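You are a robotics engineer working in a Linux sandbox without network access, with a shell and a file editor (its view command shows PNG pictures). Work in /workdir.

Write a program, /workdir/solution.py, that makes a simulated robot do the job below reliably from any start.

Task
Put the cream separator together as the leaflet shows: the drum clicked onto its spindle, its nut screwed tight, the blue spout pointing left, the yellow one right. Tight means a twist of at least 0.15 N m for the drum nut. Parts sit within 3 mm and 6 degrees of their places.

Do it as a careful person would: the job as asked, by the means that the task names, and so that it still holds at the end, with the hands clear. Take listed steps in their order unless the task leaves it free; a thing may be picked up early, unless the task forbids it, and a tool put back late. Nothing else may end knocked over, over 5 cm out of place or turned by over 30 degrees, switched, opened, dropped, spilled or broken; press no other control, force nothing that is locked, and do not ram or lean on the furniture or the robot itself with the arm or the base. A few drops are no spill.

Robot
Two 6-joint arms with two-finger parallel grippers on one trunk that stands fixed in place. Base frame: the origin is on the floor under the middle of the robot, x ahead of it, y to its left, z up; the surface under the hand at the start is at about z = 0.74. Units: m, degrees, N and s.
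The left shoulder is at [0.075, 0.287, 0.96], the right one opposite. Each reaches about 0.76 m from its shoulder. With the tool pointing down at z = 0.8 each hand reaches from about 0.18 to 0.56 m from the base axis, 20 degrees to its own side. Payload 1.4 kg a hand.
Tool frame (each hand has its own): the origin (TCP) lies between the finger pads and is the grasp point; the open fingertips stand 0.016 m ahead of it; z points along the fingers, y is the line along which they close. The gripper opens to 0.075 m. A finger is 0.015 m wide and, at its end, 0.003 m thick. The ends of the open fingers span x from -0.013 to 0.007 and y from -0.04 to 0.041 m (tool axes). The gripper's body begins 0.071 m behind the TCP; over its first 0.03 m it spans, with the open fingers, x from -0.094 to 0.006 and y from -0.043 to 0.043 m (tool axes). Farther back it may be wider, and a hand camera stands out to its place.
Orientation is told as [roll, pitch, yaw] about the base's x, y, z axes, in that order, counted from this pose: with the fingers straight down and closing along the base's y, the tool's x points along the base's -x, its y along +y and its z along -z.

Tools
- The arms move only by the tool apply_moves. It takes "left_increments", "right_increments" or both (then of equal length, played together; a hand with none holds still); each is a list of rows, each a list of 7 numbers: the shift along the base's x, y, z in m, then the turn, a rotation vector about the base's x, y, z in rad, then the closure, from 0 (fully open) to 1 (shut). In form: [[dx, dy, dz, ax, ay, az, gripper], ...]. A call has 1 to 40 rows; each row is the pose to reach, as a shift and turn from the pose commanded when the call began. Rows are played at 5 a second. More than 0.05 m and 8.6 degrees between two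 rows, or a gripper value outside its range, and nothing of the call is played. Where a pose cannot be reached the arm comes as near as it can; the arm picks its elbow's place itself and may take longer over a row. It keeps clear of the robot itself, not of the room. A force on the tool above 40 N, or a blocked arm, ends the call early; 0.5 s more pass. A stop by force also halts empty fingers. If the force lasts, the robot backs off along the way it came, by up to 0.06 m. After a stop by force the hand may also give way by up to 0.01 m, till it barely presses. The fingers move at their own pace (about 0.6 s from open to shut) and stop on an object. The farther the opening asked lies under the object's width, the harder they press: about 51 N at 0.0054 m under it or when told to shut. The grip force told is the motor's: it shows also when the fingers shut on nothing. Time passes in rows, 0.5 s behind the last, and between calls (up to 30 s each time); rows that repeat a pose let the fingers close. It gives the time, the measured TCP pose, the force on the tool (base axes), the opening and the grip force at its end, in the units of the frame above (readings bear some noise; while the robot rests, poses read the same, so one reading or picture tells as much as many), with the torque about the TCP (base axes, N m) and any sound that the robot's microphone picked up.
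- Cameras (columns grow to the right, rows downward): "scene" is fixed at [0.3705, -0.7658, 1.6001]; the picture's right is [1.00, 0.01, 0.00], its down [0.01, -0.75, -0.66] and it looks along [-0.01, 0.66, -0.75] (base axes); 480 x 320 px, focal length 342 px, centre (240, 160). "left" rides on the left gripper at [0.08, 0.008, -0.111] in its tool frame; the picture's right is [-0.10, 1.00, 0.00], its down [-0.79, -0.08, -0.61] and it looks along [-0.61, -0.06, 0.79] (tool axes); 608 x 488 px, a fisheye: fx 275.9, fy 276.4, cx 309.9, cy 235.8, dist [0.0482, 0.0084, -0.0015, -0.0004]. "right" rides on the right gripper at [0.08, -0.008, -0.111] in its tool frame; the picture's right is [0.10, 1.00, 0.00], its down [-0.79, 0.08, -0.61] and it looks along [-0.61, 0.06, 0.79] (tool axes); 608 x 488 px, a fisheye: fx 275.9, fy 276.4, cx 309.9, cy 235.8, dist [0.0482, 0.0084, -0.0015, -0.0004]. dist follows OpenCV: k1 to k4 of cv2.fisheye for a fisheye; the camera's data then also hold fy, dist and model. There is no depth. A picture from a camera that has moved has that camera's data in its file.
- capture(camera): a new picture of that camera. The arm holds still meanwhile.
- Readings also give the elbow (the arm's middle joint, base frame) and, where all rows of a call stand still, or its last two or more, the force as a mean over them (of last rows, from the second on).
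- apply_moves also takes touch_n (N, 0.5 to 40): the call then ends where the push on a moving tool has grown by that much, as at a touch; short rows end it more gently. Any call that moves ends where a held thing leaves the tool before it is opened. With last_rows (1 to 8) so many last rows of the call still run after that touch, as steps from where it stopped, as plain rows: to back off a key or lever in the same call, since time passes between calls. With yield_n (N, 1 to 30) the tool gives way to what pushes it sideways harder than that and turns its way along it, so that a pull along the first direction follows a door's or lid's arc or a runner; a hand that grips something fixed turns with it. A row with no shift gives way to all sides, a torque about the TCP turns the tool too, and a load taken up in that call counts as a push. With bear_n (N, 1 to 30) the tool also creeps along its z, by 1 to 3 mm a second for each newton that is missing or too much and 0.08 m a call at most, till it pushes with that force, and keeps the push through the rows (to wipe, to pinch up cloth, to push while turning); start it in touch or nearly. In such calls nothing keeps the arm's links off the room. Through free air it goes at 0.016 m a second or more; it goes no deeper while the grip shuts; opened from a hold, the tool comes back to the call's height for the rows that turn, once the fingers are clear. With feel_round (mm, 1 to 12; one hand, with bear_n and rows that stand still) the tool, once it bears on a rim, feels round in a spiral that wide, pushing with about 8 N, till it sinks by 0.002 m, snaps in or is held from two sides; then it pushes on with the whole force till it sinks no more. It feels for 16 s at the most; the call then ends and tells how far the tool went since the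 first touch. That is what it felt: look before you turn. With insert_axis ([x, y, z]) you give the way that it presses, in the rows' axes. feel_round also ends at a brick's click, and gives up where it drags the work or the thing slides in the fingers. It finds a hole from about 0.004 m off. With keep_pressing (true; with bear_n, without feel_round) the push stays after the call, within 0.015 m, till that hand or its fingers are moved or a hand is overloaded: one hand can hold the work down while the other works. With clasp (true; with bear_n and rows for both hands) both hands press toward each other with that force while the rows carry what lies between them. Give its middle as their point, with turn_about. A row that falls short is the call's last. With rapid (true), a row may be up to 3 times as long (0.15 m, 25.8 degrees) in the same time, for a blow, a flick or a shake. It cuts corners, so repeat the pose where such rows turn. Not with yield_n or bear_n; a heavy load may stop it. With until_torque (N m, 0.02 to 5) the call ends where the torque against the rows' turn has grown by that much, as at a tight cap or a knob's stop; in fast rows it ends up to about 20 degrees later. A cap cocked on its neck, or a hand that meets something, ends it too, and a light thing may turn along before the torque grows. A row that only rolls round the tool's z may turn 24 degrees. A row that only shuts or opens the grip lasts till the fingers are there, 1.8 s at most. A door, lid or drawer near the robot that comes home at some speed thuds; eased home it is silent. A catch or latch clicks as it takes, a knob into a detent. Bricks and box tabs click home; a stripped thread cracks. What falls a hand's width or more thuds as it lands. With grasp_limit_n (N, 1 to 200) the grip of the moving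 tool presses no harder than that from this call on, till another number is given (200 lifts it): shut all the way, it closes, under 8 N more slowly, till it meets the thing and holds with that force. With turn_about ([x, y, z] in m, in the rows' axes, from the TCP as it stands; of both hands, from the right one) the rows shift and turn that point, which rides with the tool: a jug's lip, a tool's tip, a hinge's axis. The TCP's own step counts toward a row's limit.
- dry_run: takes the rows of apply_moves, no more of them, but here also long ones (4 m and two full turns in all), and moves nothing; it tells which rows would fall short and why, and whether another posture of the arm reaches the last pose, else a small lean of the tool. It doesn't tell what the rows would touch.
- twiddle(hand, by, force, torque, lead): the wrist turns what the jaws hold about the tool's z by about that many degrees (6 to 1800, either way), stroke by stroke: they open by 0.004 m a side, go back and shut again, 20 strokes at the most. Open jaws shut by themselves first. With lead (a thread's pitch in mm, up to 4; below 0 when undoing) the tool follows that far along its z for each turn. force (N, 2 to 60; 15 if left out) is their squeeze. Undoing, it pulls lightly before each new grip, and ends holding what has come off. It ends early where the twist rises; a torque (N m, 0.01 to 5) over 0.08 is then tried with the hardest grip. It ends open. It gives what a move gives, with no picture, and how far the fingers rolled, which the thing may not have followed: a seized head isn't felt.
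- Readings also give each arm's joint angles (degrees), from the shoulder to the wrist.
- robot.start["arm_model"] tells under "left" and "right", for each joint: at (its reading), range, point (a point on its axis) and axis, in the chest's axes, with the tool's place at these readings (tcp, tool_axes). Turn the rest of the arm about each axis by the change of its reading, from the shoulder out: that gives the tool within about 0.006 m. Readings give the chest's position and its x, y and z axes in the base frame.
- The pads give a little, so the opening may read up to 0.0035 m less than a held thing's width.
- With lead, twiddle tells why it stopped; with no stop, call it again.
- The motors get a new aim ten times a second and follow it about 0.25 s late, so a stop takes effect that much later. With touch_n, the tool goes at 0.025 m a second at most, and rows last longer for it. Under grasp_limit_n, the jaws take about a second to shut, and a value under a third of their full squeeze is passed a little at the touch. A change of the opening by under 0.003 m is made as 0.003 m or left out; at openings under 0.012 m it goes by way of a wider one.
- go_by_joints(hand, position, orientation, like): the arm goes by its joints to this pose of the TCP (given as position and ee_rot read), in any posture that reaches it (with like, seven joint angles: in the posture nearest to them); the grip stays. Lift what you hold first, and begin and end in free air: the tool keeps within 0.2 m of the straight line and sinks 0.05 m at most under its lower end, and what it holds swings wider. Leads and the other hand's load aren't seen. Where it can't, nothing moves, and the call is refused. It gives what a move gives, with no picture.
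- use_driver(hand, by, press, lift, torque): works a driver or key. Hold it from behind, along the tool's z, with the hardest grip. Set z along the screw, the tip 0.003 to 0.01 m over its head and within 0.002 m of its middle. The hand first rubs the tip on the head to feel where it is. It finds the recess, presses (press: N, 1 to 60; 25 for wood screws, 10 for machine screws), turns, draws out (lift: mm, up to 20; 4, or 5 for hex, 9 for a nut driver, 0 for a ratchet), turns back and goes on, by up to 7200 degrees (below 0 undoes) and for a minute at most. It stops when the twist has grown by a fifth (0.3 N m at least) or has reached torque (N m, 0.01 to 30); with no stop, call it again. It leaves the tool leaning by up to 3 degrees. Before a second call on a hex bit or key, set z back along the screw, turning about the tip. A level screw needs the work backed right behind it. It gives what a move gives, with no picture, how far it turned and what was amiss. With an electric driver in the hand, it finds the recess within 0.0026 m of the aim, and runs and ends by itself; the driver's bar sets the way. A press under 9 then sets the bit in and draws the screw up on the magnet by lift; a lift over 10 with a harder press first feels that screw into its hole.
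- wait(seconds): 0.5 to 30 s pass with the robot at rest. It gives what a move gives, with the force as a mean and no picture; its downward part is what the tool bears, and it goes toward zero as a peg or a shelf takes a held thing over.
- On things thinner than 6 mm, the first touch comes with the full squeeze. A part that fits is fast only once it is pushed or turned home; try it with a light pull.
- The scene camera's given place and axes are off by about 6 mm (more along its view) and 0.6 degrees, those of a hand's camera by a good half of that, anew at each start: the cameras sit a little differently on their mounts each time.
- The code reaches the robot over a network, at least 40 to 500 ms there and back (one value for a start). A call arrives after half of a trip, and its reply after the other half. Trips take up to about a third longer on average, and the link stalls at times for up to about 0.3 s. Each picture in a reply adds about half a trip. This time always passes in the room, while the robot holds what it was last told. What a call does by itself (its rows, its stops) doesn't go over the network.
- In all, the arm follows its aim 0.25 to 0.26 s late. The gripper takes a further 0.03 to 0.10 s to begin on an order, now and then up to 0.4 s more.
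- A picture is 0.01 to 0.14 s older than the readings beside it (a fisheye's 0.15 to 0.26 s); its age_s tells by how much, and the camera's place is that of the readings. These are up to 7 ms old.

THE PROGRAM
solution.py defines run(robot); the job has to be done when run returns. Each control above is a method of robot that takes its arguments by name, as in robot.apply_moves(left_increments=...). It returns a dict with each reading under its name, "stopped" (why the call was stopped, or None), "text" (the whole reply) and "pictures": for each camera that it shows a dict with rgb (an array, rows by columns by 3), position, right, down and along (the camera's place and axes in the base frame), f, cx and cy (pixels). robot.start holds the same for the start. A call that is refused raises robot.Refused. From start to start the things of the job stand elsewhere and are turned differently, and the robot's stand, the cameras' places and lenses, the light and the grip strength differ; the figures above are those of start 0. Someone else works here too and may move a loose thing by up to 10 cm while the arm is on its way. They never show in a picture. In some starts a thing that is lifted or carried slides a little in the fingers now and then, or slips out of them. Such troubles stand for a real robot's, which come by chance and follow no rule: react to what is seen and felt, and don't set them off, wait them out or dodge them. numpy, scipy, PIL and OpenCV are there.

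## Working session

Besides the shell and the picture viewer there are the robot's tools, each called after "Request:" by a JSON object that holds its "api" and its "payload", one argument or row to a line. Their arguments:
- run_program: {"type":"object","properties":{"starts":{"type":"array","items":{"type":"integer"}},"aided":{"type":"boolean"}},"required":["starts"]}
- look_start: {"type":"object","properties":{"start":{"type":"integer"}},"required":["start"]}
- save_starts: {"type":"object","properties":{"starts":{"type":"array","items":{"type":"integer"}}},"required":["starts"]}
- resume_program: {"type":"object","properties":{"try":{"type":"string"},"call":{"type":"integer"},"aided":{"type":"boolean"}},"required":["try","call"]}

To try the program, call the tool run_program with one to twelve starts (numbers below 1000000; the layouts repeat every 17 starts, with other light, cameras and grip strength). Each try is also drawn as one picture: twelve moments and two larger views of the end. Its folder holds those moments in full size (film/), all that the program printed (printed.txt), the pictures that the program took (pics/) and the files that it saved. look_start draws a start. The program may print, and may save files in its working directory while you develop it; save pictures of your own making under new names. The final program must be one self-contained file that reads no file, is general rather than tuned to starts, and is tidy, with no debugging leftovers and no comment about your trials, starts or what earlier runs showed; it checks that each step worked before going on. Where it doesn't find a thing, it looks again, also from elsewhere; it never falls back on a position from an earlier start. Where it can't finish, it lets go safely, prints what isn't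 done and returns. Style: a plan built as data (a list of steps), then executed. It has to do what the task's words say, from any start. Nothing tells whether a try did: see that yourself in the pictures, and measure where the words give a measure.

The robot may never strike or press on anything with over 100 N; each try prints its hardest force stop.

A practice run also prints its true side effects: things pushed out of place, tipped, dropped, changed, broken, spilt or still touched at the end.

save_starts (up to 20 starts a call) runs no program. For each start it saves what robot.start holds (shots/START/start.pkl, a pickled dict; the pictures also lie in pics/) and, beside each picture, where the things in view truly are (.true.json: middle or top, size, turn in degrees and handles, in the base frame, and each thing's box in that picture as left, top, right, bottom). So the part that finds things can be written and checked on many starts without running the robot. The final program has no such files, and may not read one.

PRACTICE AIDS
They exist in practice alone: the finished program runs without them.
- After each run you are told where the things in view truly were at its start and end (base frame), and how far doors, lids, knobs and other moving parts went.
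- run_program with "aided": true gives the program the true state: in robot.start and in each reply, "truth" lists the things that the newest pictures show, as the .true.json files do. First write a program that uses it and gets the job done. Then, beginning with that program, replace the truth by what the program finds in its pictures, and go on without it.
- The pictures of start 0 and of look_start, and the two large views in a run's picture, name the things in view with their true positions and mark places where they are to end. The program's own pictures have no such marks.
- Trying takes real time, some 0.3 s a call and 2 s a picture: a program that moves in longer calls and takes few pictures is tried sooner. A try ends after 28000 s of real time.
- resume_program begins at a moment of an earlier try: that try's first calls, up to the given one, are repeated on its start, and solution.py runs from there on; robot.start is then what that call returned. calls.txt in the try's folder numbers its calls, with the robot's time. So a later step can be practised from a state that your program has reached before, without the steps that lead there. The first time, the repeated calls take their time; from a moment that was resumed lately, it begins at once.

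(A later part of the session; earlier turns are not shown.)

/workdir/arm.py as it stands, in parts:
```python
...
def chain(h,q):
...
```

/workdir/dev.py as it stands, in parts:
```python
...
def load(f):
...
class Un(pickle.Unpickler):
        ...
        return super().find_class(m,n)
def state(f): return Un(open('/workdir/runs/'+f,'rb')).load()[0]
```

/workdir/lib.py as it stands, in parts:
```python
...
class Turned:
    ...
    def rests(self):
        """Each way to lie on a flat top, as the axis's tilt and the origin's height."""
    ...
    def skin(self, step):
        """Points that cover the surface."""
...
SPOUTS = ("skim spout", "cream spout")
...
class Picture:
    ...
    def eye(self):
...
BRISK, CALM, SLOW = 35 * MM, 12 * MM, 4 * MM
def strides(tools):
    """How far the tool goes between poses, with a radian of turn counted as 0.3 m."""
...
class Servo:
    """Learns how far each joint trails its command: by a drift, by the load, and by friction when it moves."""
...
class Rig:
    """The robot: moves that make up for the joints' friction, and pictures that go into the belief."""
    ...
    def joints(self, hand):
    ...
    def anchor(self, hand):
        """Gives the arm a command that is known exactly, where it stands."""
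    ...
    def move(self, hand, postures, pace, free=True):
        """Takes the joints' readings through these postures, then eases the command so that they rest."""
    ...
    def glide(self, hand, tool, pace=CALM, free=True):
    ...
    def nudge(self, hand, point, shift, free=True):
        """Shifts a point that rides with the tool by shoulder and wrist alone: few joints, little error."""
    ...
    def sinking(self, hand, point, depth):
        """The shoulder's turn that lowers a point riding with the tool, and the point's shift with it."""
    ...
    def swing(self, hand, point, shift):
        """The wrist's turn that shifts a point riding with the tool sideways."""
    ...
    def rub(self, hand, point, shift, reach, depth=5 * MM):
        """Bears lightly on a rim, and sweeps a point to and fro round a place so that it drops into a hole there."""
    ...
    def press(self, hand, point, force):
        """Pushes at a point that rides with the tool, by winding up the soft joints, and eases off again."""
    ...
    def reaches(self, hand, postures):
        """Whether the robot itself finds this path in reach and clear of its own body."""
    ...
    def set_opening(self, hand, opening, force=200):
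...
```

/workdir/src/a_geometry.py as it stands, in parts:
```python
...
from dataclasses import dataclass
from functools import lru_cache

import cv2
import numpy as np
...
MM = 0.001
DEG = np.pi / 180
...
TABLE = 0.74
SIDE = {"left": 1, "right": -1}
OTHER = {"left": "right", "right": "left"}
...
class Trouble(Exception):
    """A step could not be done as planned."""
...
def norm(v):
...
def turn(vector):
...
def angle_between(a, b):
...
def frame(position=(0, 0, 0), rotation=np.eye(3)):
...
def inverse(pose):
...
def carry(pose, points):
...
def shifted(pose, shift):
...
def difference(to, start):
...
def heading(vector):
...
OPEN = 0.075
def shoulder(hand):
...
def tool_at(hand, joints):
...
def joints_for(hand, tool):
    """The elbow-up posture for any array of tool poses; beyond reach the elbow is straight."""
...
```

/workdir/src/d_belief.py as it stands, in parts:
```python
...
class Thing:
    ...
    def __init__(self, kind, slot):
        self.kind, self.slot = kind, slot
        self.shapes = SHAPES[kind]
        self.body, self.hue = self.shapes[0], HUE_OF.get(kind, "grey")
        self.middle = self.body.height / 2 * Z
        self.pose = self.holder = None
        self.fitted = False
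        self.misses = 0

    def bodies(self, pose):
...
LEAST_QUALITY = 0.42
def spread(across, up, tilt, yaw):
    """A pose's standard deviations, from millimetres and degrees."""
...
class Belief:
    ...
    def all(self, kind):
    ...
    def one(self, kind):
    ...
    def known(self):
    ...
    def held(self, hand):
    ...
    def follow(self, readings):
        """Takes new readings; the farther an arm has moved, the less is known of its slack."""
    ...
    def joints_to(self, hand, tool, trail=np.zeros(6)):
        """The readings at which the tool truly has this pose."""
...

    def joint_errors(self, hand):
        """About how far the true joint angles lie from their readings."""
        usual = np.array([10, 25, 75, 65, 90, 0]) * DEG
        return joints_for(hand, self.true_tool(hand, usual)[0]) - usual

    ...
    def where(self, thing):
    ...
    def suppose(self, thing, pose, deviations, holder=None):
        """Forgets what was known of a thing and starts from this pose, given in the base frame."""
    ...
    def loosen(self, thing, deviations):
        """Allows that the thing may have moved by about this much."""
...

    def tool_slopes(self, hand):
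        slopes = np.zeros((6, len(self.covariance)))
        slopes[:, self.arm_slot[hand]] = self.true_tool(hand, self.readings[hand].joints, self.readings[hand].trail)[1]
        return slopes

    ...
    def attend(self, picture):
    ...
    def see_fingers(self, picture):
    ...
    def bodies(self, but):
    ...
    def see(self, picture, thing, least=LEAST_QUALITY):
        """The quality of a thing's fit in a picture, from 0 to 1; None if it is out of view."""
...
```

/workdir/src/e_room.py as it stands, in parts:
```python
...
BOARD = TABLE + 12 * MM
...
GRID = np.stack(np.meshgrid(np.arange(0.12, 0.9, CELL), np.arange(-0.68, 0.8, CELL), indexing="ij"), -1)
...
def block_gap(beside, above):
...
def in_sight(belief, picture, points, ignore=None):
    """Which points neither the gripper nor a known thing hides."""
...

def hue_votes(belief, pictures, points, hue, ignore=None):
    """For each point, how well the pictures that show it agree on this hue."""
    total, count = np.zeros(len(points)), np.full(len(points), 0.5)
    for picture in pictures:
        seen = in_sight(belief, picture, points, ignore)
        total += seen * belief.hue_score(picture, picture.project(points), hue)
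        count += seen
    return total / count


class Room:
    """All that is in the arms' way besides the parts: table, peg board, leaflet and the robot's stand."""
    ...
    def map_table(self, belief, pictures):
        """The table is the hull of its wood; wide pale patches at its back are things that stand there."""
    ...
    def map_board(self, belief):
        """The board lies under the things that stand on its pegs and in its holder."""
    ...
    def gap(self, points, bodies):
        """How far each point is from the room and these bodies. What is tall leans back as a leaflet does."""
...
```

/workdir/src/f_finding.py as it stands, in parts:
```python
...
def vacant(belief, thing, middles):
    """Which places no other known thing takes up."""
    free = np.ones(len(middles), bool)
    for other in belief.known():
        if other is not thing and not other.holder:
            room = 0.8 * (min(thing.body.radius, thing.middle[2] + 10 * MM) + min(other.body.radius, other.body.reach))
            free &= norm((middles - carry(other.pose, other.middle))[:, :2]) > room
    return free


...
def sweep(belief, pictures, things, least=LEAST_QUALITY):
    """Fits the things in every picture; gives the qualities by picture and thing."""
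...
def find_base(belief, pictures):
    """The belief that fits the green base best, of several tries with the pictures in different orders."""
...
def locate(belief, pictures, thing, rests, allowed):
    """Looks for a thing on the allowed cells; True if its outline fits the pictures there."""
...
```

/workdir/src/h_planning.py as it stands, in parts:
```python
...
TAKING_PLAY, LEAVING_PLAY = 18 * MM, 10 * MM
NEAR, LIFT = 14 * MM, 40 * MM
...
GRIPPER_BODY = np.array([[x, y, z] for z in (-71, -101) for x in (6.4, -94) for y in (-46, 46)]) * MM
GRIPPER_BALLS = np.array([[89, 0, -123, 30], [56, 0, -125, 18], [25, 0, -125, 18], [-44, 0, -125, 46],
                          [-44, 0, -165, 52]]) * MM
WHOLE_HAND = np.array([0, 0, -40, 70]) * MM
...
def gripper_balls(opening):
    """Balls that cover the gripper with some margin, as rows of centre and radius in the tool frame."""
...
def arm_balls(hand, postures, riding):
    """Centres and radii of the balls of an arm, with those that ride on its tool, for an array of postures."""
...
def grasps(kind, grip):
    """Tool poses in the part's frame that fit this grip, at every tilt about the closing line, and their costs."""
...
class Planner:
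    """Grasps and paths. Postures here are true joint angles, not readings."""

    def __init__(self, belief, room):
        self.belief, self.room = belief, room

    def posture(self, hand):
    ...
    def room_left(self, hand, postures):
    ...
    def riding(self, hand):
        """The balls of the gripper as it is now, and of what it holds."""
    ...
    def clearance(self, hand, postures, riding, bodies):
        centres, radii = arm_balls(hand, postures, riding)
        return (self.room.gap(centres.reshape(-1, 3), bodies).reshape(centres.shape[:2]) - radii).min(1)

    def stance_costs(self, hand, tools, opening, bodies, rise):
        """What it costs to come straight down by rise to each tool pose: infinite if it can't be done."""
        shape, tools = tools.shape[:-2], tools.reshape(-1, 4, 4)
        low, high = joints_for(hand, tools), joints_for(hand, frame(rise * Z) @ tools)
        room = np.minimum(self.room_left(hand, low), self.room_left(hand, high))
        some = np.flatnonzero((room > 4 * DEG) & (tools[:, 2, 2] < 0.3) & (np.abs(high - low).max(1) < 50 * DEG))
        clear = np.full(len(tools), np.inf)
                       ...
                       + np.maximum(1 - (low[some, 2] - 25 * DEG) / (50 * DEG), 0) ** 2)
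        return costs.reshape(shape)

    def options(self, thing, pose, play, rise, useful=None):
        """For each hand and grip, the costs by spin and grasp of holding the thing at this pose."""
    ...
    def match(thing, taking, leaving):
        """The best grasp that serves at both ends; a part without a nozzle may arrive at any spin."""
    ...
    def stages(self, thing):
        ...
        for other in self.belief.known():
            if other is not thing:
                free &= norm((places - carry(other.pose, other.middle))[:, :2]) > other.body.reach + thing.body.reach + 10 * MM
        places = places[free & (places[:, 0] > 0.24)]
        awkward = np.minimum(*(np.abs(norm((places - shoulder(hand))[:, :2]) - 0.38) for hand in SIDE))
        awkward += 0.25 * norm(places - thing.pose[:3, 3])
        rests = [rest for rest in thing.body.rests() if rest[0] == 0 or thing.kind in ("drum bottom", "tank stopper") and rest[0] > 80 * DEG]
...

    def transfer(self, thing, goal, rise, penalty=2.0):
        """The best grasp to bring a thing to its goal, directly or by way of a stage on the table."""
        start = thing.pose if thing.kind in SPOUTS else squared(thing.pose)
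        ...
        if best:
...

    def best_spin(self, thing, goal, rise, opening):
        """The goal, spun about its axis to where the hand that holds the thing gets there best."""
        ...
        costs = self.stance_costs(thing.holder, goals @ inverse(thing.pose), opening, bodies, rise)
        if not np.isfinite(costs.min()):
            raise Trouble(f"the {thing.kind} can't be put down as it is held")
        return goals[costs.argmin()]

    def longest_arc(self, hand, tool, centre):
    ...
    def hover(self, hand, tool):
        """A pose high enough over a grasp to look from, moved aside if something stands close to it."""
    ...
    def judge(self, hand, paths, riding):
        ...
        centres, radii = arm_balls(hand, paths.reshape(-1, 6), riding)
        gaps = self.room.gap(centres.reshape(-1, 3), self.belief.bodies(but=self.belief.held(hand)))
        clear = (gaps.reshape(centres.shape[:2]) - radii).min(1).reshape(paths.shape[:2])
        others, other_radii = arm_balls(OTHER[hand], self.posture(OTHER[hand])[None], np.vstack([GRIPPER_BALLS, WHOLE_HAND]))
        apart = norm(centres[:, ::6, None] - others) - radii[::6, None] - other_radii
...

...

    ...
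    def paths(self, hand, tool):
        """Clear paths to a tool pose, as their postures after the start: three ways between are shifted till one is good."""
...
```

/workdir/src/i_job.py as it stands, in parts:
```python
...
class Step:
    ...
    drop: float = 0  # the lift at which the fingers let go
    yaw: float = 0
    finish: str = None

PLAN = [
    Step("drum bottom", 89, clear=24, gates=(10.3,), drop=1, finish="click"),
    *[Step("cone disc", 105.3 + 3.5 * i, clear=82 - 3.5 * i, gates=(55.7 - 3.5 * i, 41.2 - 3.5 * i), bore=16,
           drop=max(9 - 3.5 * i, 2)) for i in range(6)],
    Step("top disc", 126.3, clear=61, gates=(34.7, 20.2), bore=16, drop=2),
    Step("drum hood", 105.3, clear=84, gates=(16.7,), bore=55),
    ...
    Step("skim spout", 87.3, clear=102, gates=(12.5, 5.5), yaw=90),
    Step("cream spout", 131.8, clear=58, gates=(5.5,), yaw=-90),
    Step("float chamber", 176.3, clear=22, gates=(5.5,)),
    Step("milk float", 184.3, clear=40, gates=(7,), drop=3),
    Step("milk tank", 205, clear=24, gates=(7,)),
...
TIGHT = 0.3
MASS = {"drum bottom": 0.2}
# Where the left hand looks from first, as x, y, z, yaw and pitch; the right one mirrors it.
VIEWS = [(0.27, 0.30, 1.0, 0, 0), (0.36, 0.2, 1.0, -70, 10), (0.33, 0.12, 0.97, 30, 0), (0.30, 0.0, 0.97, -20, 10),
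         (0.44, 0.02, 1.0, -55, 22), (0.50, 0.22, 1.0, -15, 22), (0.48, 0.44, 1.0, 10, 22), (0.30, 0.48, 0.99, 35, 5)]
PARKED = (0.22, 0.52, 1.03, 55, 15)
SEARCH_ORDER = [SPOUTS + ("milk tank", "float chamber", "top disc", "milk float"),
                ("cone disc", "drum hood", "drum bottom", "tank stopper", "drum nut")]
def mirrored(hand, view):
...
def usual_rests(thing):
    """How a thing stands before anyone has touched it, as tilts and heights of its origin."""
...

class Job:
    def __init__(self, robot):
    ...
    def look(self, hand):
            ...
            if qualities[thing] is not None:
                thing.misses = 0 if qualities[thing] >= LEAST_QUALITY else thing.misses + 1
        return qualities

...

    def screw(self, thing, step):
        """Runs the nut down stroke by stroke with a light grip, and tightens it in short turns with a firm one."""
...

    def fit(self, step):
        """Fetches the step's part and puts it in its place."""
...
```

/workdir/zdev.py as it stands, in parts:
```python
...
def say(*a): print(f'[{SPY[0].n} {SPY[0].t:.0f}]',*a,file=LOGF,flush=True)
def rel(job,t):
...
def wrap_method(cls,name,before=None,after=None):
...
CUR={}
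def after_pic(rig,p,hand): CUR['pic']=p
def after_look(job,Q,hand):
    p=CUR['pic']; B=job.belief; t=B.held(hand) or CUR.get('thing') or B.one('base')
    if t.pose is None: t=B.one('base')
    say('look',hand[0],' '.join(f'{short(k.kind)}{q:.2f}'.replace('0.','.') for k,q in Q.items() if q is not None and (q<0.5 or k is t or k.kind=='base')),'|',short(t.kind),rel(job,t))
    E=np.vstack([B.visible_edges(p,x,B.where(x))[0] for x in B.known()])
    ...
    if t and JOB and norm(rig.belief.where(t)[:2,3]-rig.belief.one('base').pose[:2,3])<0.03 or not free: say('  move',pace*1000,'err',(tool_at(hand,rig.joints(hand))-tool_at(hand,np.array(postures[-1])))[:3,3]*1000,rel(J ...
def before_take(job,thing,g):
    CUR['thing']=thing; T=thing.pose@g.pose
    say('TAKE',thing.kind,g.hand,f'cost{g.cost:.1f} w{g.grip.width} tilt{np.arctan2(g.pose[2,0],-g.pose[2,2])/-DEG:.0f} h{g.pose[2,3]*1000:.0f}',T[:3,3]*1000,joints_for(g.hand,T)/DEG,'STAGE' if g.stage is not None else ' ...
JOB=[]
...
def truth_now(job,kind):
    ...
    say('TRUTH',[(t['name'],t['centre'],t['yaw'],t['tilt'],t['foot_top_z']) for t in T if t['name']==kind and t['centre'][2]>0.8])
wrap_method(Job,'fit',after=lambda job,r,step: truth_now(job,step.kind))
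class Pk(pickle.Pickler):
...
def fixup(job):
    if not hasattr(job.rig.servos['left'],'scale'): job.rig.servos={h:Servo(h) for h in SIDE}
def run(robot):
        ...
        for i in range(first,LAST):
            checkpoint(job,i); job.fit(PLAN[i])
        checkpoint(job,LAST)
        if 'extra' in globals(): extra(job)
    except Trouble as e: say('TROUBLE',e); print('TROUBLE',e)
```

```bash
cd /workdir; python3 - <<'EOF'
s=open('src/h_planning.py').read()
s=s.replace('''    def __init__(self, belief, room):
        self.belief, self.room = belief, room
''','''    def __init__(self, belief, room, shunned):
        self.belief, self.room, self.shunned = belief, room, shunned
''')
s=s.replace('''        centres, radii = arm_balls(hand, postures, riding)
        return (self.room.gap(centres.reshape(-1, 3), bodies).reshape(centres.shape[:2]) - radii).min(1)
''','''        """How far the arm is from the room and these bodies, and from where the robot takes its stand to be."""
        centres, radii = arm_balls(hand, postures, riding)
        gaps = self.room.gap(centres.reshape(-1, 3), bodies).reshape(centres.shape[:2]) - radii
        centres, radii = arm_balls(hand, postures - self.belief.joint_errors(hand), gripper_balls(OPEN)[::-3])
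        return np.minimum(gaps.min(1), (block_gap(centres[..., 0] - 0.158, centres[..., 2] - 0.87) - radii).min(1))
''')
s=s.replace('''        gaps = self.room.gap(centres.reshape(-1, 3), self.belief.bodies(but=self.belief.held(hand)))
        clear = (gaps.reshape(centres.shape[:2]) - radii).min(1).reshape(paths.shape[:2])
''','''        bodies = self.belief.bodies(but=self.belief.held(hand))
        clear = self.clearance(hand, paths.reshape(-1, 6), riding, bodies).reshape(paths.shape[:2])
''')
s=s.replace('''        return costs.reshape(shape)
''','''        for tool in self.shunned[hand]:
            costs += 1.5 * np.maximum(1 - strides(np.stack(np.broadcast_arrays(tools, tool), 1))[:, 0] / 0.12, 0)
        return costs.reshape(shape)
''')
s=s.replace('''GRIPPER_BALLS = np.array([[89, 0, -123, 30], [56, 0, -125, 18], [25, 0, -125, 18], [-44, 0, -125, 46],
                          [-44, 0, -165, 52]]) * MM''','''GRIPPER_BALLS = np.array([[-44, 0, -125, 46], [-44, 0, -165, 52], [56, 0, -125, 18], [25, 0, -125, 18],
                          [89, 0, -123, 30]]) * MM''')
s=s.replace('''    def transfer(self, thing, goal, rise, penalty=2.0):
        """The best grasp to bring a thing to its goal, directly or by way of a stage on the table."""''','''    def steepest(self, thing):
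        """The grasp that best lets a hand push an upright thing down."""
        table = self.options(thing, thing.pose, TAKING_PLAY, LIFT)
        return self.match(thing, {(hand, grip): costs + 8 * (1 + grasps(thing.kind, grip)[0][:, 2, 2])
                                  for (hand, grip), costs in table.items()}, table)

    def transfer(self, thing, goal, rise, penalty=2.0):
        """The best grasp to bring a thing to its goal, directly or by way of a stage on the table."""''')
open('src/h_planning.py','w').write(s)

s=open('src/d_belief.py').read()
s=s.replace('''        self.fitted = False
        self.misses = 0
''','''        self.fitted = self.missed = self.faint = False
''')
s=s.replace('''    def joint_errors(self, hand):''','''    def joint_errors(self, hand):''')
open('src/d_belief.py','w').write(s)
s=open('src/f_finding.py').read()
s=s.replace("            thing.misses = 0\n","")
open('src/f_finding.py','w').write(s)

s=open('src/i_job.py').read()
a=s.index('class Job:')
s=s[:a]+'''def all_rests(thing):
    """Every way in which a thing may have come to lie."""
    return sorted({*usual_rests(thing), *((tilt, floor + height) for floor in (TABLE, BOARD)
                                          for tilt, height in thing.body.rests())})


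class Job:
    def __init__(self, robot):
        self.rig = Rig(robot, ["base"] + [step.kind for step in PLAN])
        self.room = Room()
        self.belief.one("base").fitted = True
        self.parked = set()
        self.shunned = {hand: [] for hand in SIDE}
        self.grasp = self.hand = None

    @property
    def belief(self):
        return self.rig.belief

    @property
    def planner(self):
        return Planner(self.belief, self.room, self.shunned)

    def seat_of(self, step, lift=0, spin=np.eye(4)):
        base = self.belief.one("base").pose
        return base @ frame((step.seat + lift) * MM * Z, turn(step.yaw * DEG * Z)) @ spin

    def lifted(self, thing, step):
        """How many millimetres a thing is over its seat."""
        return (self.belief.where(thing) - self.seat_of(step))[2, 3] / MM

    def on_stack(self, thing):
        return norm((self.belief.where(thing) - self.belief.one("base").pose)[:2, 3]) < 30 * MM

    # ---- seeing

    def survey(self):
        """Looks over the table with both hands and finds everything."""
        rig, pictures = self.rig, []
        for hand in SIDE:
            rig.anchor(hand)
        rig.move("right", [joints_for("right", mirrored("right", PARKED))], BRISK)
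        for hand in SIDE:
            for view in VIEWS:
                rig.move(hand, [joints_for(hand, mirrored(hand, view))], BRISK)
                pictures.append(rig.picture(hand))
            rig.move(hand, [joints_for(hand, mirrored(hand, PARKED))], BRISK)
            self.parked.add(hand)
        readings = self.belief.readings
        belief = rig.belief = find_base(self.belief, pictures)
        self.room.map_table(belief, pictures)
        for kinds in SEARCH_ORDER:
            allowed = (self.room.to_edge > 0) & IN_REACH & ((self.room.to_tall > 0) | (kinds is SEARCH_ORDER[0]))
            for kind in kinds:
                for thing in belief.all(kind):
                    locate(belief, pictures, thing, usual_rests(thing), allowed)
            sweep(belief, pictures, sorted(belief.known(), key=lambda thing: -thing.body.radius))
            self.room.map_table(belief, pictures)
        self.room.map_board(belief)
        belief.follow(readings)

    def look(self, hand):
        """Takes a picture and fits all that it shows; gives the things that fit. A held one may have slid."""
        belief, fitting = self.belief, set()
        picture = self.picture = self.rig.picture(hand)
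        belief.attend(picture)
        belief.see_fingers(picture)
        for thing in sorted(belief.known(), key=lambda thing: (thing.kind != "base", -thing.body.radius)):
            if thing.kind != "base":
                belief.loosen(thing, spread(0.3, 0.3, 0.4, 0.4) if thing.holder else spread(0.1, 0.02, 0.02, 0.05))
            quality = belief.see(picture, thing)
            for slide in (3, 7) if thing.holder == hand else ():
                if (quality or 0) < 0.55:
                    belief.slide(thing, slide)
                    quality = belief.see(picture, thing)
            if (quality or 0) >= LEAST_QUALITY:
                fitting.add(thing)
                thing.missed = False
            elif quality is not None and not thing.fitted and not thing.faint and in_plain_view(belief, picture, thing):
                thing.missed = True
        return fitting

    def confirm(self, hand, thing):
        if thing not in self.look(hand):
            thing.missed = True
            raise Trouble(f"the {thing.kind} is not where it was")

    def views_of(self, place):
        """Hands and tool poses to look at a place from, the nearest first."""
        views = [(hand, shifted(mirrored(hand, view), height * Z)) for hand in SIDE for view in VIEWS for height in (0, 0.07)]
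        views = [(hand, tool) for hand, tool in views
                 if self.planner.room_left(hand, joints_for(hand, tool)) > 3 * DEG and self.planner.clearance(
                     hand, joints_for(hand, tool[None]), gripper_balls(OPEN), self.belief.bodies(but=None))[0] > 25 * MM]
        views = [view for i, view in enumerate(views) if not i or norm((view[1] - views[i - 1][1])[:2, 3]) > MM]
        return sorted(views, key=lambda view: norm(place - carry(view[1], np.array([-0.06, 0, 0.22]))))

    def search(self, thing):
        """Looks for a thing round where it was last, then on the whole table."""
        belief, pictures = self.belief, []
        last = belief.one("base").pose[:3, 3] if thing.pose is None else carry(thing.pose, thing.middle)
        views, thing.pose = self.views_of(last), None
        for some, within in ((views[:3], 0.15), (views[3:6], 0.3), (views[6:], 2)):
            for hand, tool in sorted(some, key=lambda view: view[0] != self.hand):
                self.rig.set_opening(hand, OPEN)
                self.travel(hand, tool)
                self.look(hand)
                pictures.append(self.picture)
            readings = belief.readings
            allowed = (self.room.to_edge > 0) & IN_REACH & (norm(GRID - last[:2]) < within)
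            found = locate(belief, pictures, thing, all_rests(thing), allowed)
            if found:
                sweep(belief, pictures, [thing])
            belief.follow(readings)
            if found:
                thing.missed, thing.faint = False, norm(carry(thing.pose, thing.middle) - last) < 4 * MM
                return

    def doubted(self):
        return [thing for thing in self.belief.known() if thing.missed and not thing.fitted and not thing.holder]

    # ---- moving

    def park(self, hand):
        if hand not in self.parked:
            self.go(hand, mirrored(hand, PARKED))
            self.parked.add(hand)

    def travel(self, hand, tool, beyond=None):
        """Goes to a tool pose with the other arm out of the way."""
        self.park(OTHER[hand])
        self.parked.discard(hand)
        self.go(hand, tool, beyond)

    def go(self, hand, tool, beyond=None):
        """Takes a clear path to a tool pose, if the robot finds it in reach, and the pose beyond it too."""
        self.hand, further = hand, [] if beyond is None else [self.belief.joints_to(hand, beyond)]
        for path, _ in zip(self.planner.paths(hand, tool), range(4)):
            postures = [self.belief.joints_to(hand, pose) for pose in tool_at(hand, path)]
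            if self.rig.reaches(hand, postures + further):
                self.rig.move(hand, postures, BRISK)
                if self.belief.held(hand):
                    self.belief.slide(self.belief.held(hand), 1)
                return
        raise Trouble(f"the {hand} arm finds no clear way")

    def rise(self, hand, height):
        self.rig.glide(hand, shifted(self.belief.tool(hand), height * Z))

    # ---- handling

    def take(self, thing, grasp):
        """Grips a thing where it stands."""
        if not grasp:
            raise Trouble(f"the {thing.kind} can't be gripped where it is")
        rig, hand, self.grasp = self.rig, grasp.hand, grasp
        self.shunned[hand].append(thing.pose @ grasp.pose)
        rig.set_opening(hand, grasp.grip.width * MM + TAKING_PLAY)
        self.travel(hand, self.planner.hover(hand, thing.pose @ grasp.pose), thing.pose @ grasp.pose)
        self.confirm(hand, thing)
        if any(norm((other.pose - thing.pose)[:2, 3]) < 0.3 for other in self.doubted()):
            raise Trouble("something nearby has moved")
        rig.glide(hand, shifted(thing.pose @ grasp.pose, NEAR * Z))
        self.confirm(hand, thing)
        rig.glide(hand, thing.pose @ grasp.pose, SLOW)
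        for _ in range(2):
            tool = self.belief.tool(hand)[:3, 3]
            if norm(shift := (thing.pose @ grasp.pose)[:3, 3] - tool) > 1.2 * MM:
                rig.nudge(hand, tool, shift)
        rig.set_opening(hand, 0)
        if not self.holds(hand):
            thing.missed = True
            raise Trouble(f"the fingers did not close on the {thing.kind}")
        self.shunned[hand].pop()
        self.belief.suppose(thing, thing.pose, spread(1.5, 1.5, 2.5, 2.5), hand)

    def holds(self, hand):
        width = self.grasp.grip.width * MM
        return max(width - 5 * MM, 0.5 * MM) < self.rig.width(hand) < width + 4 * MM

    def lift(self, thing, step):
        """Lifts a held thing clear of what it stands on."""
        self.rig.servos[thing.holder].mass = step.mass
        self.rise(thing.holder, max(step.clear - self.lifted(thing, step), 5) * MM if self.on_stack(thing) else LIFT)
        self.confirm(thing.holder, thing)

    def let_go(self, hand, thing, rests_at, rise):
        """Opens the fingers and takes the hand away upward."""
        self.rig.set_opening(hand, self.rig.width(hand) + LEAVING_PLAY + 1.5 * MM)
        self.belief.suppose(thing, rests_at, spread(1.2, 2, 1.5, 1.5))
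        self.rig.servos[hand].mass = 0
        self.rise(hand, rise)

    def set_down(self, thing, stages):
        """Puts a held thing on the table, at the first of these poses that the hand can reach."""
        hand = thing.holder
        stages = (self.planner.best_spin(thing, stage, LIFT, self.rig.width(hand) + LEAVING_PLAY) for stage in stages)
        stage = next((stage for stage in stages if stage is not None), None)
        if stage is None:
            raise Trouble(f"the {thing.kind} can't be put down as it is held")
        self.travel(hand, shifted(stage, LIFT * Z) @ inverse(thing.pose), stage @ inverse(thing.pose))
        self.confirm(hand, thing)
        self.rig.glide(hand, shifted(stage, 6 * MM * Z) @ inverse(thing.pose))
        self.rig.glide(hand, shifted(stage, -2 * MM * Z) @ inverse(thing.pose), SLOW, free=False)
        self.let_go(hand, thing, self.belief.where(thing), LIFT)
        self.confirm(hand, thing)

    def fetch(self, thing, step):
        """Gets a thing into a hand that can fit it, with a change of grip on the table if need be."""
        for _ in range(3):
            self.take(thing, self.planner.transfer(thing, self.seat_of(step, step.drop), (step.clear - step.drop) * MM))
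            self.lift(thing, step)
            if self.grasp.stage is None:
                return
            self.set_down(thing, chain([self.grasp.stage], self.planner.stages(thing)))
        raise Trouble(f"no good grip on the {thing.kind} was found")

    # ---- fitting

    def pass_gate(self, thing, step, lift):
        """Lowers a held part a little way into a snug fit; True if it went in."""
        rig, hand, bore = self.rig, thing.holder, step.bore * MM * Z
        gate = carry(self.seat_of(step, lift), bore)

        def point():
            return carry(self.belief.where(thing), bore)

        for _ in range(3):
            miss = point() + rig.sinking(hand, point(), (point() - gate)[2])[1] - gate
            if norm(miss) < step.aim * MM:
                break
            rig.move(hand, [rig.joints(hand) + rig.swing(hand, point(), -miss)], SLOW)
        rig.move(hand, [rig.joints(hand) + rig.sinking(hand, point(), (point() - gate)[2] + 7 * MM)[0]], SLOW, free=False)
        for reach in (2.5, 4, None):
            if (point() - gate)[2] < -3.2 * MM:
                return True
            if reach:
                rig.rub(hand, point(), gate - point(), reach * MM)
        return False

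    def insert(self, thing, step):
        """Lowers a held part onto the stack."""
        rig, hand = self.rig, thing.holder
        low = self.seat_of(step, step.drop)
        goal = self.planner.best_spin(thing, low, (step.clear - step.drop) * MM, rig.width(hand) + LEAVING_PLAY)
        if goal is None:
            raise Trouble(f"the {thing.kind} can't be fitted as it is held")

        def tool(lift):
            return self.seat_of(step, lift, inverse(low) @ goal) @ inverse(thing.pose)

        self.shunned[hand].append(tool(step.drop))
        self.travel(hand, tool(step.clear), tool(step.drop))
        self.confirm(hand, thing)
        for gate in step.gates:
            for attempt in range(3):
                if attempt or self.lifted(thing, step) > gate + 11:
                    rig.glide(hand, tool(gate + 8))
                    self.confirm(hand, thing)
                if self.pass_gate(thing, step, gate):
                    break
            else:
                raise Trouble(f"the {thing.kind} does not go in")
        if self.lifted(thing, step) > step.drop + 1.5 or step.kind in SPOUTS:
            rig.glide(hand, tool(step.drop - 1), CALM, free=False)
        self.shunned[hand].pop()

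    def release(self, thing, step):
        """Lets a part go on the stack, and checks that it sits in its place."""
        hand, left_at = self.hand, self.belief.where(thing)
        spin = np.eye(4) if step.kind in SPOUTS else frame(rotation=turn(heading(left_at[:, 0]) * Z))
        self.let_go(hand, thing, self.seat_of(step, 0, spin), (step.clear - step.drop) * MM)
        if thing not in self.look(hand):
            self.belief.suppose(thing, left_at, spread(3, 4, 5, 5))
            self.confirm(hand, thing)
        error = difference(thing.pose, self.seat_of(step, 0, spin))
        if norm(error[:3]) > 2.6 * MM or norm(error[3:5]) > 3 * DEG or step.kind in SPOUTS and abs(error[5]) > 3.5 * DEG:
            raise Trouble(f"the {thing.kind} does not sit right")

    def click(self, thing, step):
        """Presses the drum home, with a steeper grip if the hand leans too far to push."""
        if angle_between(self.belief.tool(thing.holder)[:3, 2], -Z) > 32 * DEG:
            self.let_go(thing.holder, thing, self.belief.where(thing), LIFT)
            self.confirm(self.hand, thing)
            self.take(thing, self.planner.steepest(thing))
        self.rig.sounds = ""
        for force in (22, 32):
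            self.rig.press(thing.holder, self.belief.where(thing)[:3, 3], -force * Z)
            if "snap" in self.rig.sounds:
                return
        raise Trouble("the drum does not click")

'''+s[s.index('    def screw('):s.index('    def fit(')]+'''    # ---- the plan

    def fit(self, thing, step):
        """Puts the step's part in its place."""
        if not thing.holder:
            for other in self.doubted() + [thing] * (thing.pose is None):
                self.search(other)
            if thing.pose is None:
                raise Trouble(f"the {thing.kind} was not found")
            self.fetch(thing, step)
        self.insert(thing, step)
        if step.finish:
            getattr(self, step.finish)(thing, step)
        self.release(thing, step)

    def recover(self, thing, step, regrip):
        """Gets the hand clear after a trouble, with the thing if it still has it."""
        hand = self.hand
        if thing.holder and not self.holds(hand):
            self.belief.suppose(thing, self.belief.where(thing), spread(5, 5, 5, 5))
            self.rig.servos[hand].mass, thing.missed = 0, True
        if thing.holder:
            self.lift(thing, step)
            if regrip:
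                self.set_down(thing, self.planner.stages(thing))
        elif hand not in self.parked:
            if self.rig.closure[hand] == 1:
                self.rig.set_opening(hand, self.rig.width(hand) + TAKING_PLAY)
            if self.planner.cramped(hand):
                self.rise(hand, LIFT)

    def carry_out(self, step):
        """Does one step, trying anew after each trouble."""
        thing = min((thing for thing in self.belief.all(step.kind) if not thing.fitted), key=lambda thing: thing.pose is None)
        for attempt in range(TRIES):
            try:
                if attempt:
                    self.recover(thing, step, regrip=attempt % 2 == 0)
                self.fit(thing, step)
                thing.fitted, self.shunned = True, {hand: [] for hand in SIDE}
                return
            except (Trouble, self.rig.robot.Refused) as trouble:
                print(f"{step.kind}: {trouble}")
        raise Trouble(f"the {step.kind} could not be fitted")
'''
s=s.replace('''    yaw: float = 0
''','''    aim: float = 0.7  # how exactly it is aimed
    mass: float = 0.03  # in kg
    yaw: float = 0
''').replace('MASS = {"drum bottom": 0.2}\n','TRIES = 8\nIN_REACH = np.minimum(*(norm(GRID - shoulder(hand)[:2]) for hand in SIDE)) < 0.8\n')
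s=s.replace('drop=1, finish="click"','drop=1, mass=0.2, finish="click"')
s=s.replace('"cream spout", 131.8','"cream spout", 131.3').replace('"float chamber", 176.3','"float chamber", 175.3').replace('"milk float", 184.3','"milk float", 183.3')
s=s.replace('yaw=90','aim=1, yaw=90').replace('yaw=-90','aim=1, yaw=-90').replace('clear=22, gates=(5.5,))','clear=22, gates=(5.5,), aim=1)')
open('src/i_job.py','w').write(s)

s=open('src/h_planning.py').read()
s=s.replace('''        if not np.isfinite(costs.min()):
            raise Trouble(f"the {thing.kind} can't be put down as it is held")
        return goals[costs.argmin()]
''','''        return goals[costs.argmin()] if np.isfinite(costs.min()) else None

    def cramped(self, hand):
        """Whether the hand is close to anything."""
        return self.clearance(hand, self.posture(hand)[None], self.riding(hand), self.belief.bodies(but=None))[0] < 10 * MM
''').replace("awkward += 0.25 * norm(places - thing.pose[:3, 3])","awkward += 0.25 * norm(places - self.belief.where(thing)[:3, 3])")
s=s.replace("            if other is not thing:\n                free &=","            if other is not thing and not other.holder:\n                free &=")
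open('src/h_planning.py','w').write(s)
s=open('src/d_belief.py').read()
s=s.replace('''    def tool_slopes(''','''    def slide(self, thing, size):
        """Allows that a held thing may have slid between the pads, by about so many millimetres."""
        self.covariance[thing.slot, thing.slot] += (size * np.array([MM, 0.1 * MM, MM, 0.3 * DEG, 2 * DEG, 0.3 * DEG])) ** 2

    def tool_slopes(''')
open('src/d_belief.py','w').write(s)
s=open('src/e_room.py').read()
s=s.replace('''def hue_votes(''','''def in_plain_view(belief, picture, thing):
    """Whether so much of a thing should show, from so near, that it can't be overlooked."""
    pose = belief.where(thing)
    points = carry(pose, thing.body.skin(thing.body.reach / 3))
    return norm(pose[:3, 3] - picture.eye) < 0.45 and in_sight(belief, picture, points, thing).mean() > 0.6


def hue_votes(''')
open('src/e_room.py','w').write(s)
s=open('src/a_geometry.py').read()
s=s.replace("from functools import lru_cache\n","from functools import lru_cache\nfrom itertools import chain\n")
open('src/a_geometry.py','w').write(s)

s=open('zdev.py').read()
s=s.replace('''def after_look(job,Q,hand):
''','''QS={}
wrap_method(Belief,'see',after=lambda B,q,p,t,*a: QS.__setitem__(t,q))
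wrap_method(Job,'look',before=lambda *a: QS.clear())
_print=print
def print(*a,**k):
    _print(*a,**k)
    if not k: say('PRINT',*a)
def after_look(job,_,hand):
    Q=QS
''').replace("for k,q in Q.items() if q is not None and (q<0.5 or","+'!'*k.missed for k,q in Q.items() if q is not None and (q<0.5 and not k.fitted or")
s=s.replace("def before_take(job,thing,g):\n    CUR['thing']=thing; T=","def before_take(job,thing,g):\n    if not g: return\n    CUR['thing']=thing; T=")
s=s.replace("wrap_method(Job,'fit',after=lambda job,r,step: truth_now(job,step.kind))","wrap_method(Job,'carry_out',after=lambda job,r,step: truth_now(job,step.kind))\nwrap_method(Job,'search',before=lambda job,t: say('SEARCH',t.kind),after=lambda job,r,t: say('  found',t.pose is not None and rel(job,t)))")
s=s.replace("job.fit(PLAN[i])","job.carry_out(PLAN[i])")
s=s.replace('''    if not hasattr(job.rig.servos['left'],'scale'): job.rig.servos={h:Servo(h) for h in SIDE}''','''    if not hasattr(job,'shunned'):
        job.shunned={h:[] for h in SIDE}; job.hand='left'; job.belief.one('base').fitted=True
        for t in job.belief.things: t.missed=t.faint=False''')
s=s.replace("say('TROUBLE',e); print('TROUBLE',e)","print('TROUBLE',e)")
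open('zdev.py','w').write(s)
s=open('dev.py').read()
s=s.replace("def state(f): return Un(open('/workdir/runs/'+f,'rb')).load()[0]","""def state(f):
    job=Un(open('/workdir/runs/'+f,'rb')).load()[0]
    if not hasattr(job,'shunned'): job.shunned={h:[] for h in SIDE}
    return job""")
open('dev.py','w').write(s)
EOF
python3 t18.py; python3 mk.py resume=029_start6/state13.pkl
```

```text
milk float 1.4266119003295898 2.748060962973445 left False
hover [14.14 14.14 73.93]
0.20267915725708008 (array([0.35]), array([0.08]), array([0.]))
[25.3  33.42 41.63 53.85 42.05 26.08 29.41 40.   49.   43.   34.   22.   11.04]
[[ 0.36  0.36  0.36  0.36  0.34  0.32  0.31  0.32  0.32  0.31]
 [-0.01  0.    0.02  0.04  0.07  0.09  0.1   0.09  0.07  0.06]
 [ 0.97  0.99  1.01  1.01  0.98  0.96  0.94  0.92  0.89  0.84]]
milk tank 0.2984600067138672 1.2386420495493466 left False
hover [ 0.  0. 50.]
0.33464765548706055 (array([0.35]), array([0.03]), array([0.01]))
[14.42 42.06 45.1  35.44 21.1  29.15 38.73 25.47 28.67 41.81 49.   26.66]
[[ 0.36  0.35  0.4   0.44  0.48  0.53  0.57  0.59  0.6 ]
 [-0.01  0.   -0.01 -0.02 -0.02 -0.01  0.01  0.02  0.02]
 [ 0.98  1.02  1.    0.99  0.97  0.95  0.93  0.92  0.89]]
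tank stopper 0.48030900955200195 0.3879405017021093 right False
hover [ 0.  0. 50.]
0.054576873779296875 (array([0.3]), array([0.]), array([0.01]))
[156.51 156.42 164.65 173.39 162.36 155.    81.62  52.96  34.76  29.54]
[[ 0.22  0.26  0.3   0.34  0.38  0.41  0.44]
 [-0.52 -0.53 -0.52 -0.51 -0.49 -0.46 -0.43]
 [ 1.03  1.01  0.99  0.97  0.96  0.94  0.92]]
```

Request:
{"api": "resume_program", "payload": {
  "try": "029_start6",
  "call": 450,
  "aided": true
}}

```text
start 6: the program ran to its end; ended at 1823 s after 343 calls; force stops 0; side effects: none; picture: runs/032_start6/film.png
truly, at the start (base frame, m): cone disc middle [0.328, -0.198, 0.771], turned -100.0 degrees; cone disc middle [0.313, -0.285, 0.771], turned -100.0 degrees; cone disc middle [0.297, -0.371, 0.771], turned -100.0 degrees; cone disc middle [0.414, -0.213, 0.771], turned -100.0 degrees; cone disc middle [0.399, -0.3, 0.771], turned -100.0 degrees; cone disc middle [0.384, -0.387, 0.771], turned -100.0 degrees; top disc middle [0.501, -0.229, 0.777], turned -100.0 degrees; drum hood middle [0.266, 0.139, 0.769], turned -64.0 degrees; skim spout middle [0.283, 0.427, 0.765], turned 80.0 degrees; cream spout middle [0.464, 0.209, 0.765], turned 105.0 degrees; float chamber middle [0.566, 0.42, 0.758], turned -70.0 degrees; milk float middle [0.304, 0.041, 0.748], turned 17.0 degrees; milk tank middle [0.662, 0.092, 0.79], turned -86.0 degrees; tank stopper middle [0.471, -0.402, 0.813], turned -100.0 degrees; drum bottom middle [0.321, -0.077, 0.784], turned -71.0 degrees; drum nut middle [0.527, 0.053, 0.746], turned -11.0 degrees
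truly, at the end (base frame, m): skim spout middle [0.413, 0.068, 0.852], turned 77.0 degrees; float chamber middle [0.403, 0.033, 0.933], turned -122.0 degrees; milk tank middle [0.662, 0.092, 0.79], turned -86.0 degrees; tank stopper middle [0.471, -0.402, 0.813], turned -100.0 degrees; drying board middle [0.399, -0.3, 0.762], turned -100.0 degrees
milk float: the milk float does not sit right
milk float: the milk float is not where it was
milk float: the milk float was not found
milk float: the milk float was not found
milk float: the milk float was not found
milk float: the milk float was not found
milk float: the milk float can't be gripped where it is
milk float: the milk float can't be gripped where it is
TROUBLE the milk float could not be fitted
```

```bash
cd /workdir; cut -c1-200 runs/032_start6/trace.txt; tail -5 runs/032_start6/printed.txt
```

```text
[450 1099] CHECKPOINT 13 call 450
[450 1099] TAKE milk float left cost2.7 w56 tilt50 h21 [294.6  38.7 761.1] [ 48.9  27.  154.  -51.   92.    1.1] 
[454 1109] look l base.63 floa.56 | floa [-101.8   11.    -0.1] tilt[-0.4 -0.1] yaw-1
[456 1113] look l base.65 floa.58 | floa [-101.7   11.     0.1] tilt[-0.4 -0.1] yaw-1
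[460 1122]   grip 0->55.0 52.0N
[462 1125] look l base.73 floa.73 | floa [-100.6   10.1   40. ] tilt[-0.8  1.4] yaw-1
[464 1134]   move 35.0 err [ 2.  -1.8  2.1] [  1.7  -2.1 225.6] tilt[-0.5  0.3] yaw-0 F [ 0.7  0.1 -0.2]
[465 1134] look l floa.61 | floa [  1.6  -3.  225.1] tilt[-0.6  0.3] yaw-0
[466 1137]   move 12.0 err [ 1.7 -0.8  1.5] [  1.9  -0.7 200. ] tilt[-0.4  0.2] yaw0 F [-0.5 -0.4 -0.8]
[467 1137] look l base.52 floa.83 | floa [  1.5   0.1 200.8] tilt[ 1.5 -1.9] yaw0
[468 1140]   move 4.0 err [-1.   0.2 -0.5] [ -0.8  -0.2 199.9] tilt[ 2. -2.] yaw-0 F [ 0.   0.6 -0.1]
[469 1141]   move 4.0 err [0.3 0.3 0. ] [  0.8   0.4 200.6] tilt[ 1.7 -1.9] yaw0 F [ 0.7 -0.3  0.3]
[470 1143]   move 4.0 err [ 0.6  0.8 -0.1] [  1.    0.5 200.6] tilt[ 1.7 -1.9] yaw0 F [0.3 0.2 0.4]
[471 1146]   move 4.0 err [ 0.8 -0.4  4.1] [  1.    0.7 187.7] tilt[ 3.  -2.9] yaw0 F [-1.   0.4  0.2]
[472 1154]   RUB [  1.6  -2.4 186.9] tilt[ 2.9 -2.6] yaw-0
[475 1158] look l base.46 floa.57 | floa [  2.9  -1.1 184.8] tilt[ 0.6 -1. ] yaw-2
[475 1158] PRINT milk float: the milk float does not sit right
[475 1158] TAKE milk float left cost0.4 w56 tilt20 h24 [401.6  21.1 949. ] [39.6 30.2 73.  58.  92.6  6. ] 
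[479 1167] look l base.67 floa.00! | floa [  2.8  -0.9 184.6] tilt[ 0.6 -1. ] yaw-2
[479 1167] PRINT milk float: the milk float is not where it was
[479 1167] SEARCH milk float
[483 1174] look l base.59 | base [0. 0. 0.] tilt[-0. -0.] yaw-0
[489 1190] look r base.61 | base [0. 0. 0.] tilt[-0. -0.] yaw-0
[493 1197] look r base.71 | base [0. 0. 0.] tilt[-0. -0.] yaw-0
[497 1204] look r base.64 | base [0. 0. 0.] tilt[-0. -0.] yaw-0
[503 1221] look l base.48 | base [0. 0. 0.] tilt[-0. -0.] yaw-0
[507 1229] look l base.67 | base [0. 0. 0.] tilt[-0. -0.] yaw-0
[511 1237] look l base.60 | base [0. 0. 0.] tilt[-0. -0.] yaw-0
[515 1244] look l base.74 | base [0. 0. 0.] tilt[-0. -0.] yaw-0
[519 1251] look l  | base [0. 0. 0.] tilt[-0. -0.] yaw-0
[523 1258] look l  | base [0. 0. 0.] tilt[-0. -0.] yaw-0
[529 1270] look r base.60 | base [0. 0. 0.] tilt[-0. -0.] yaw-0
[533 1277] look r base.71 | base [0. 0. 0.] tilt[-0. -0.] yaw-0
[537 1284] look r base.67 | base [0. 0. 0.] tilt[-0. -0.] yaw-0
[541 1291] look r  | base [0. 0. 0.] tilt[-0. -0.] yaw-0
[545 1298] look r  | base [0. 0. 0.] tilt[-0. -0.] yaw-0
[545 1298]   found False
[545 1298] PRINT milk float: the milk float was not found
[545 1298] SEARCH milk float
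[549 1313] look r base.68 | base [0. 0. 0.] tilt[-0. -0.] yaw-0
[553 1320] look r base.65 | base [0. 0. 0.] tilt[-0. -0.] yaw-0
[559 1336] look l base.61 | base [0. 0. 0.] tilt[-0. -0.] yaw-0
[563 1343] look l base.51 | base [0. 0. 0.] tilt[-0. -0.] yaw-0
[569 1360] look r base.66 | base [0. 0. 0.] tilt[-0. -0.] yaw-0
[573 1368] look r base.59 | base [0. 0. 0.] tilt[-0. -0.] yaw-0
[577 1376] look r base.70 | base [0. 0. 0.] tilt[-0. -0.] yaw-0
[581 1383] look r base.67 | base [0. 0. 0.] tilt[-0. -0.] yaw-0
[585 1390] look r  | base [0. 0. 0.] tilt[-0. -0.] yaw-0
[589 1397] look r  | base [0. 0. 0.] tilt[-0. -0.] yaw-0
[595 1408] look l base.75 | base [0. 0. 0.] tilt[-0. -0.] yaw-0
[599 1415] look l base.61 | base [0. 0. 0.] tilt[-0. -0.] yaw-0
[603 1422] look l  | base [0. 0. 0.] tilt[-0. -0.] yaw-0
[607 1428] look l  | base [0. 0. 0.] tilt[-0. -0.] yaw-0
[607 1428]   found False
[607 1428] PRINT milk float: the milk float was not found
[607 1428] SEARCH milk float
[611 1443] look l base.59 | base [0. 0. 0.] tilt[-0. -0.] yaw-0
[617 1459] look r base.64 | base [0. 0. 0.] tilt[-0. -0.] yaw-0
[621 1466] look r base.64 | base [0. 0. 0.] tilt[-0. -0.] yaw-0
[625 1474] look r base.68 | base [0. 0. 0.] tilt[-0. -0.] yaw-0
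[629 1482] look r base.59 | base [0. 0. 0.] tilt[-0. -0.] yaw-0
[635 1497] look l base.55 | base [0. 0. 0.] tilt[-0. -0.] yaw-0
[639 1506] look l base.76 | base [0. 0. 0.] tilt[-0. -0.] yaw-0
[643 1513] look l base.57 | base [0. 0. 0.] tilt[-0. -0.] yaw-0
[647 1520] look l  | base [0. 0. 0.] tilt[-0. -0.] yaw-0
[651 1526] look l  | base [0. 0. 0.] tilt[-0. -0.] yaw-0
[657 1539] look r base.68 | base [0. 0. 0.] tilt[-0. -0.] yaw-0
[661 1546] look r base.66 | base [0. 0. 0.] tilt[-0. -0.] yaw-0
[665 1553] look r  | base [0. 0. 0.] tilt[-0. -0.] yaw-0
[669 1559] look r  | base [0. 0. 0.] tilt[-0. -0.] yaw-0
[669 1559]   found False
[669 1559] PRINT milk float: the milk float was not found
[669 1559] SEARCH milk float
[673 1574] look r base.63 | base [0. 0. 0.] tilt[-0. -0.] yaw-0
[677 1581] look r base.64 | base [0. 0. 0.] tilt[-0. -0.] yaw-0
[683 1598] look l base.62 | base [0. 0. 0.] tilt[-0. -0.] yaw-0
[687 1605] look l base.51 | base [0. 0. 0.] tilt[-0. -0.] yaw-0
[693 1622] look r base.68 | base [0. 0. 0.] tilt[-0. -0.] yaw-0
[697 1630] look r base.62 | base [0. 0. 0.] tilt[-0. -0.] yaw-0
[701 1638] look r base.69 | base [0. 0. 0.] tilt[-0. -0.] yaw-0
[705 1645] look r base.67 | base [0. 0. 0.] tilt[-0. -0.] yaw-0
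[709 1652] look r  | base [0. 0. 0.] tilt[-0. -0.] yaw-0
[713 1659] look r  | base [0. 0. 0.] tilt[-0. -0.] yaw-0
[719 1670] look l base.73 | base [0. 0. 0.] tilt[-0. -0.] yaw-0
[723 1677] look l base.61 | base [0. 0. 0.] tilt[-0. -0.] yaw-0
[727 1684] look l  | base [0. 0. 0.] tilt[-0. -0.] yaw-0
[731 1690] look l  | base [0. 0. 0.] tilt[-0. -0.] yaw-0
[731 1690]   found False
[731 1690] PRINT milk float: the milk float was not found
[731 1690] SEARCH milk float
[735 1705] look l base.60 | base [0. 0. 0.] tilt[-0. -0.] yaw-0
[741 1722] look r base.66 | base [0. 0. 0.] tilt[-0. -0.] yaw-0
[745 1729] look r base.66 | base [0. 0. 0.] tilt[-0. -0.] yaw-0
[749 1736] look r base.69 | base [0. 0. 0.] tilt[-0. -0.] yaw-0
[753 1744] look r base.60 | base [0. 0. 0.] tilt[-0. -0.] yaw-0
[759 1760] look l base.53 | base [0. 0. 0.] tilt[-0. -0.] yaw-0
[763 1768] look l base.74 | base [0. 0. 0.] tilt[-0. -0.] yaw-0
[767 1775] look l base.60 | base [0. 0. 0.] tilt[-0. -0.] yaw-0
[771 1782] look l  | base [0. 0. 0.] tilt[-0. -0.] yaw-0
[775 1789] look l  | base [0. 0. 0.] tilt[-0. -0.] yaw-0
[781 1801] look r base.68 | base [0. 0. 0.] tilt[-0. -0.] yaw-0
[785 1808] look r base.67 | base [0. 0. 0.] tilt[-0. -0.] yaw-0
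[789 1815] look r  | base [0. 0. 0.] tilt[-0. -0.] yaw-0
[793 1822] look r  | base [0. 0. 0.] tilt[-0. -0.] yaw-0
[793 1822]   found [ -93.2 -568.8   28.6] tilt[-55.3  -3.1] yaw-176
[793 1822] PRINT milk float: the milk float can't be gripped where it is
[793 1822] PRINT milk float: the milk float can't be gripped where it is
[793 1822] PRINT TROUBLE the milk float could not be fitted
milk float: the milk float was not found
milk float: the milk float was not found
milk float: the milk float can't be gripped where it is
milk float: the milk float can't be gripped where it is
TROUBLE the milk float could not be fitted
```

```bash
cd /workdir; cat sh.py; python3 sh.py 032_start6 465 467 475 479
```

```text
# usage: sh.py RUN n1 n2 ... [raw|full] : zoomed overlays of logged looks
import sys,glob,pickle,cv2,numpy as np
from mont import mont
run=glob.glob('/workdir/runs/'+sys.argv[1]+'*')[0]; opt=[a for a in sys.argv[2:] if not a.isdigit()]; ims=[]; ns=[int(a) for a in sys.argv[2:] if a.isdigit()]
U=lambda v:v/np.linalg.norm(v)
for n in ns:
    d=pickle.load(open(f'{run}/look{n:04}.pkl','rb')); im=cv2.imdecode(d['jpg'],1); o=d['pose'][:3,3]; R=d['pose'][:3,:3]
    def proj(p):
        c=(p-o)@R; r=np.maximum(np.hypot(c[...,0],c[...,1]),1e-9); t=np.minimum(np.arctan2(r,c[...,2]),1.6); return c[...,:2]*(t*np.polyval(d['bend'],t*t)/r)[...,None]*d['focal']+d['centre']
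    if 'full' in opt:
        im=im[:370].copy()
        if 'raw' not in opt:
            for u,v in proj(d['edges']): cv2.circle(im,(int(round(u)),int(round(v))),0,(255,0,255),-1)
        ims.append(cv2.rotate(im,cv2.ROTATE_180)); continue
    W=400; a=d['target']-o; D=np.linalg.norm(a); a=a/D; r=U(np.cross(a,[0,0,1])); dn=np.cross(a,r); f=W/2/min(d['half']/D,1.0)
    u,v=np.meshgrid(np.arange(W)-W/2,np.arange(W)-W/2); m=proj(o+(a+u[...,None]/f*r+v[...,None]/f*dn)).astype(np.float32)
    im=cv2.remap(im,m[...,0],m[...,1],cv2.INTER_LANCZOS4); c=d['edges']-o
    if 'raw' not in opt:
        for x,y,z in zip(c@r,c@dn,c@a):
            if z>0.01: cv2.circle(im,(int(round(x/z*f+W/2)),int(round(y/z*f+W/2))),1,(255,0,255),-1)
    ims.append(im)
mont(ims,'/workdir/v/a.png',min(len(ims),3 if 'full' in opt else 4),labels=ns)
```

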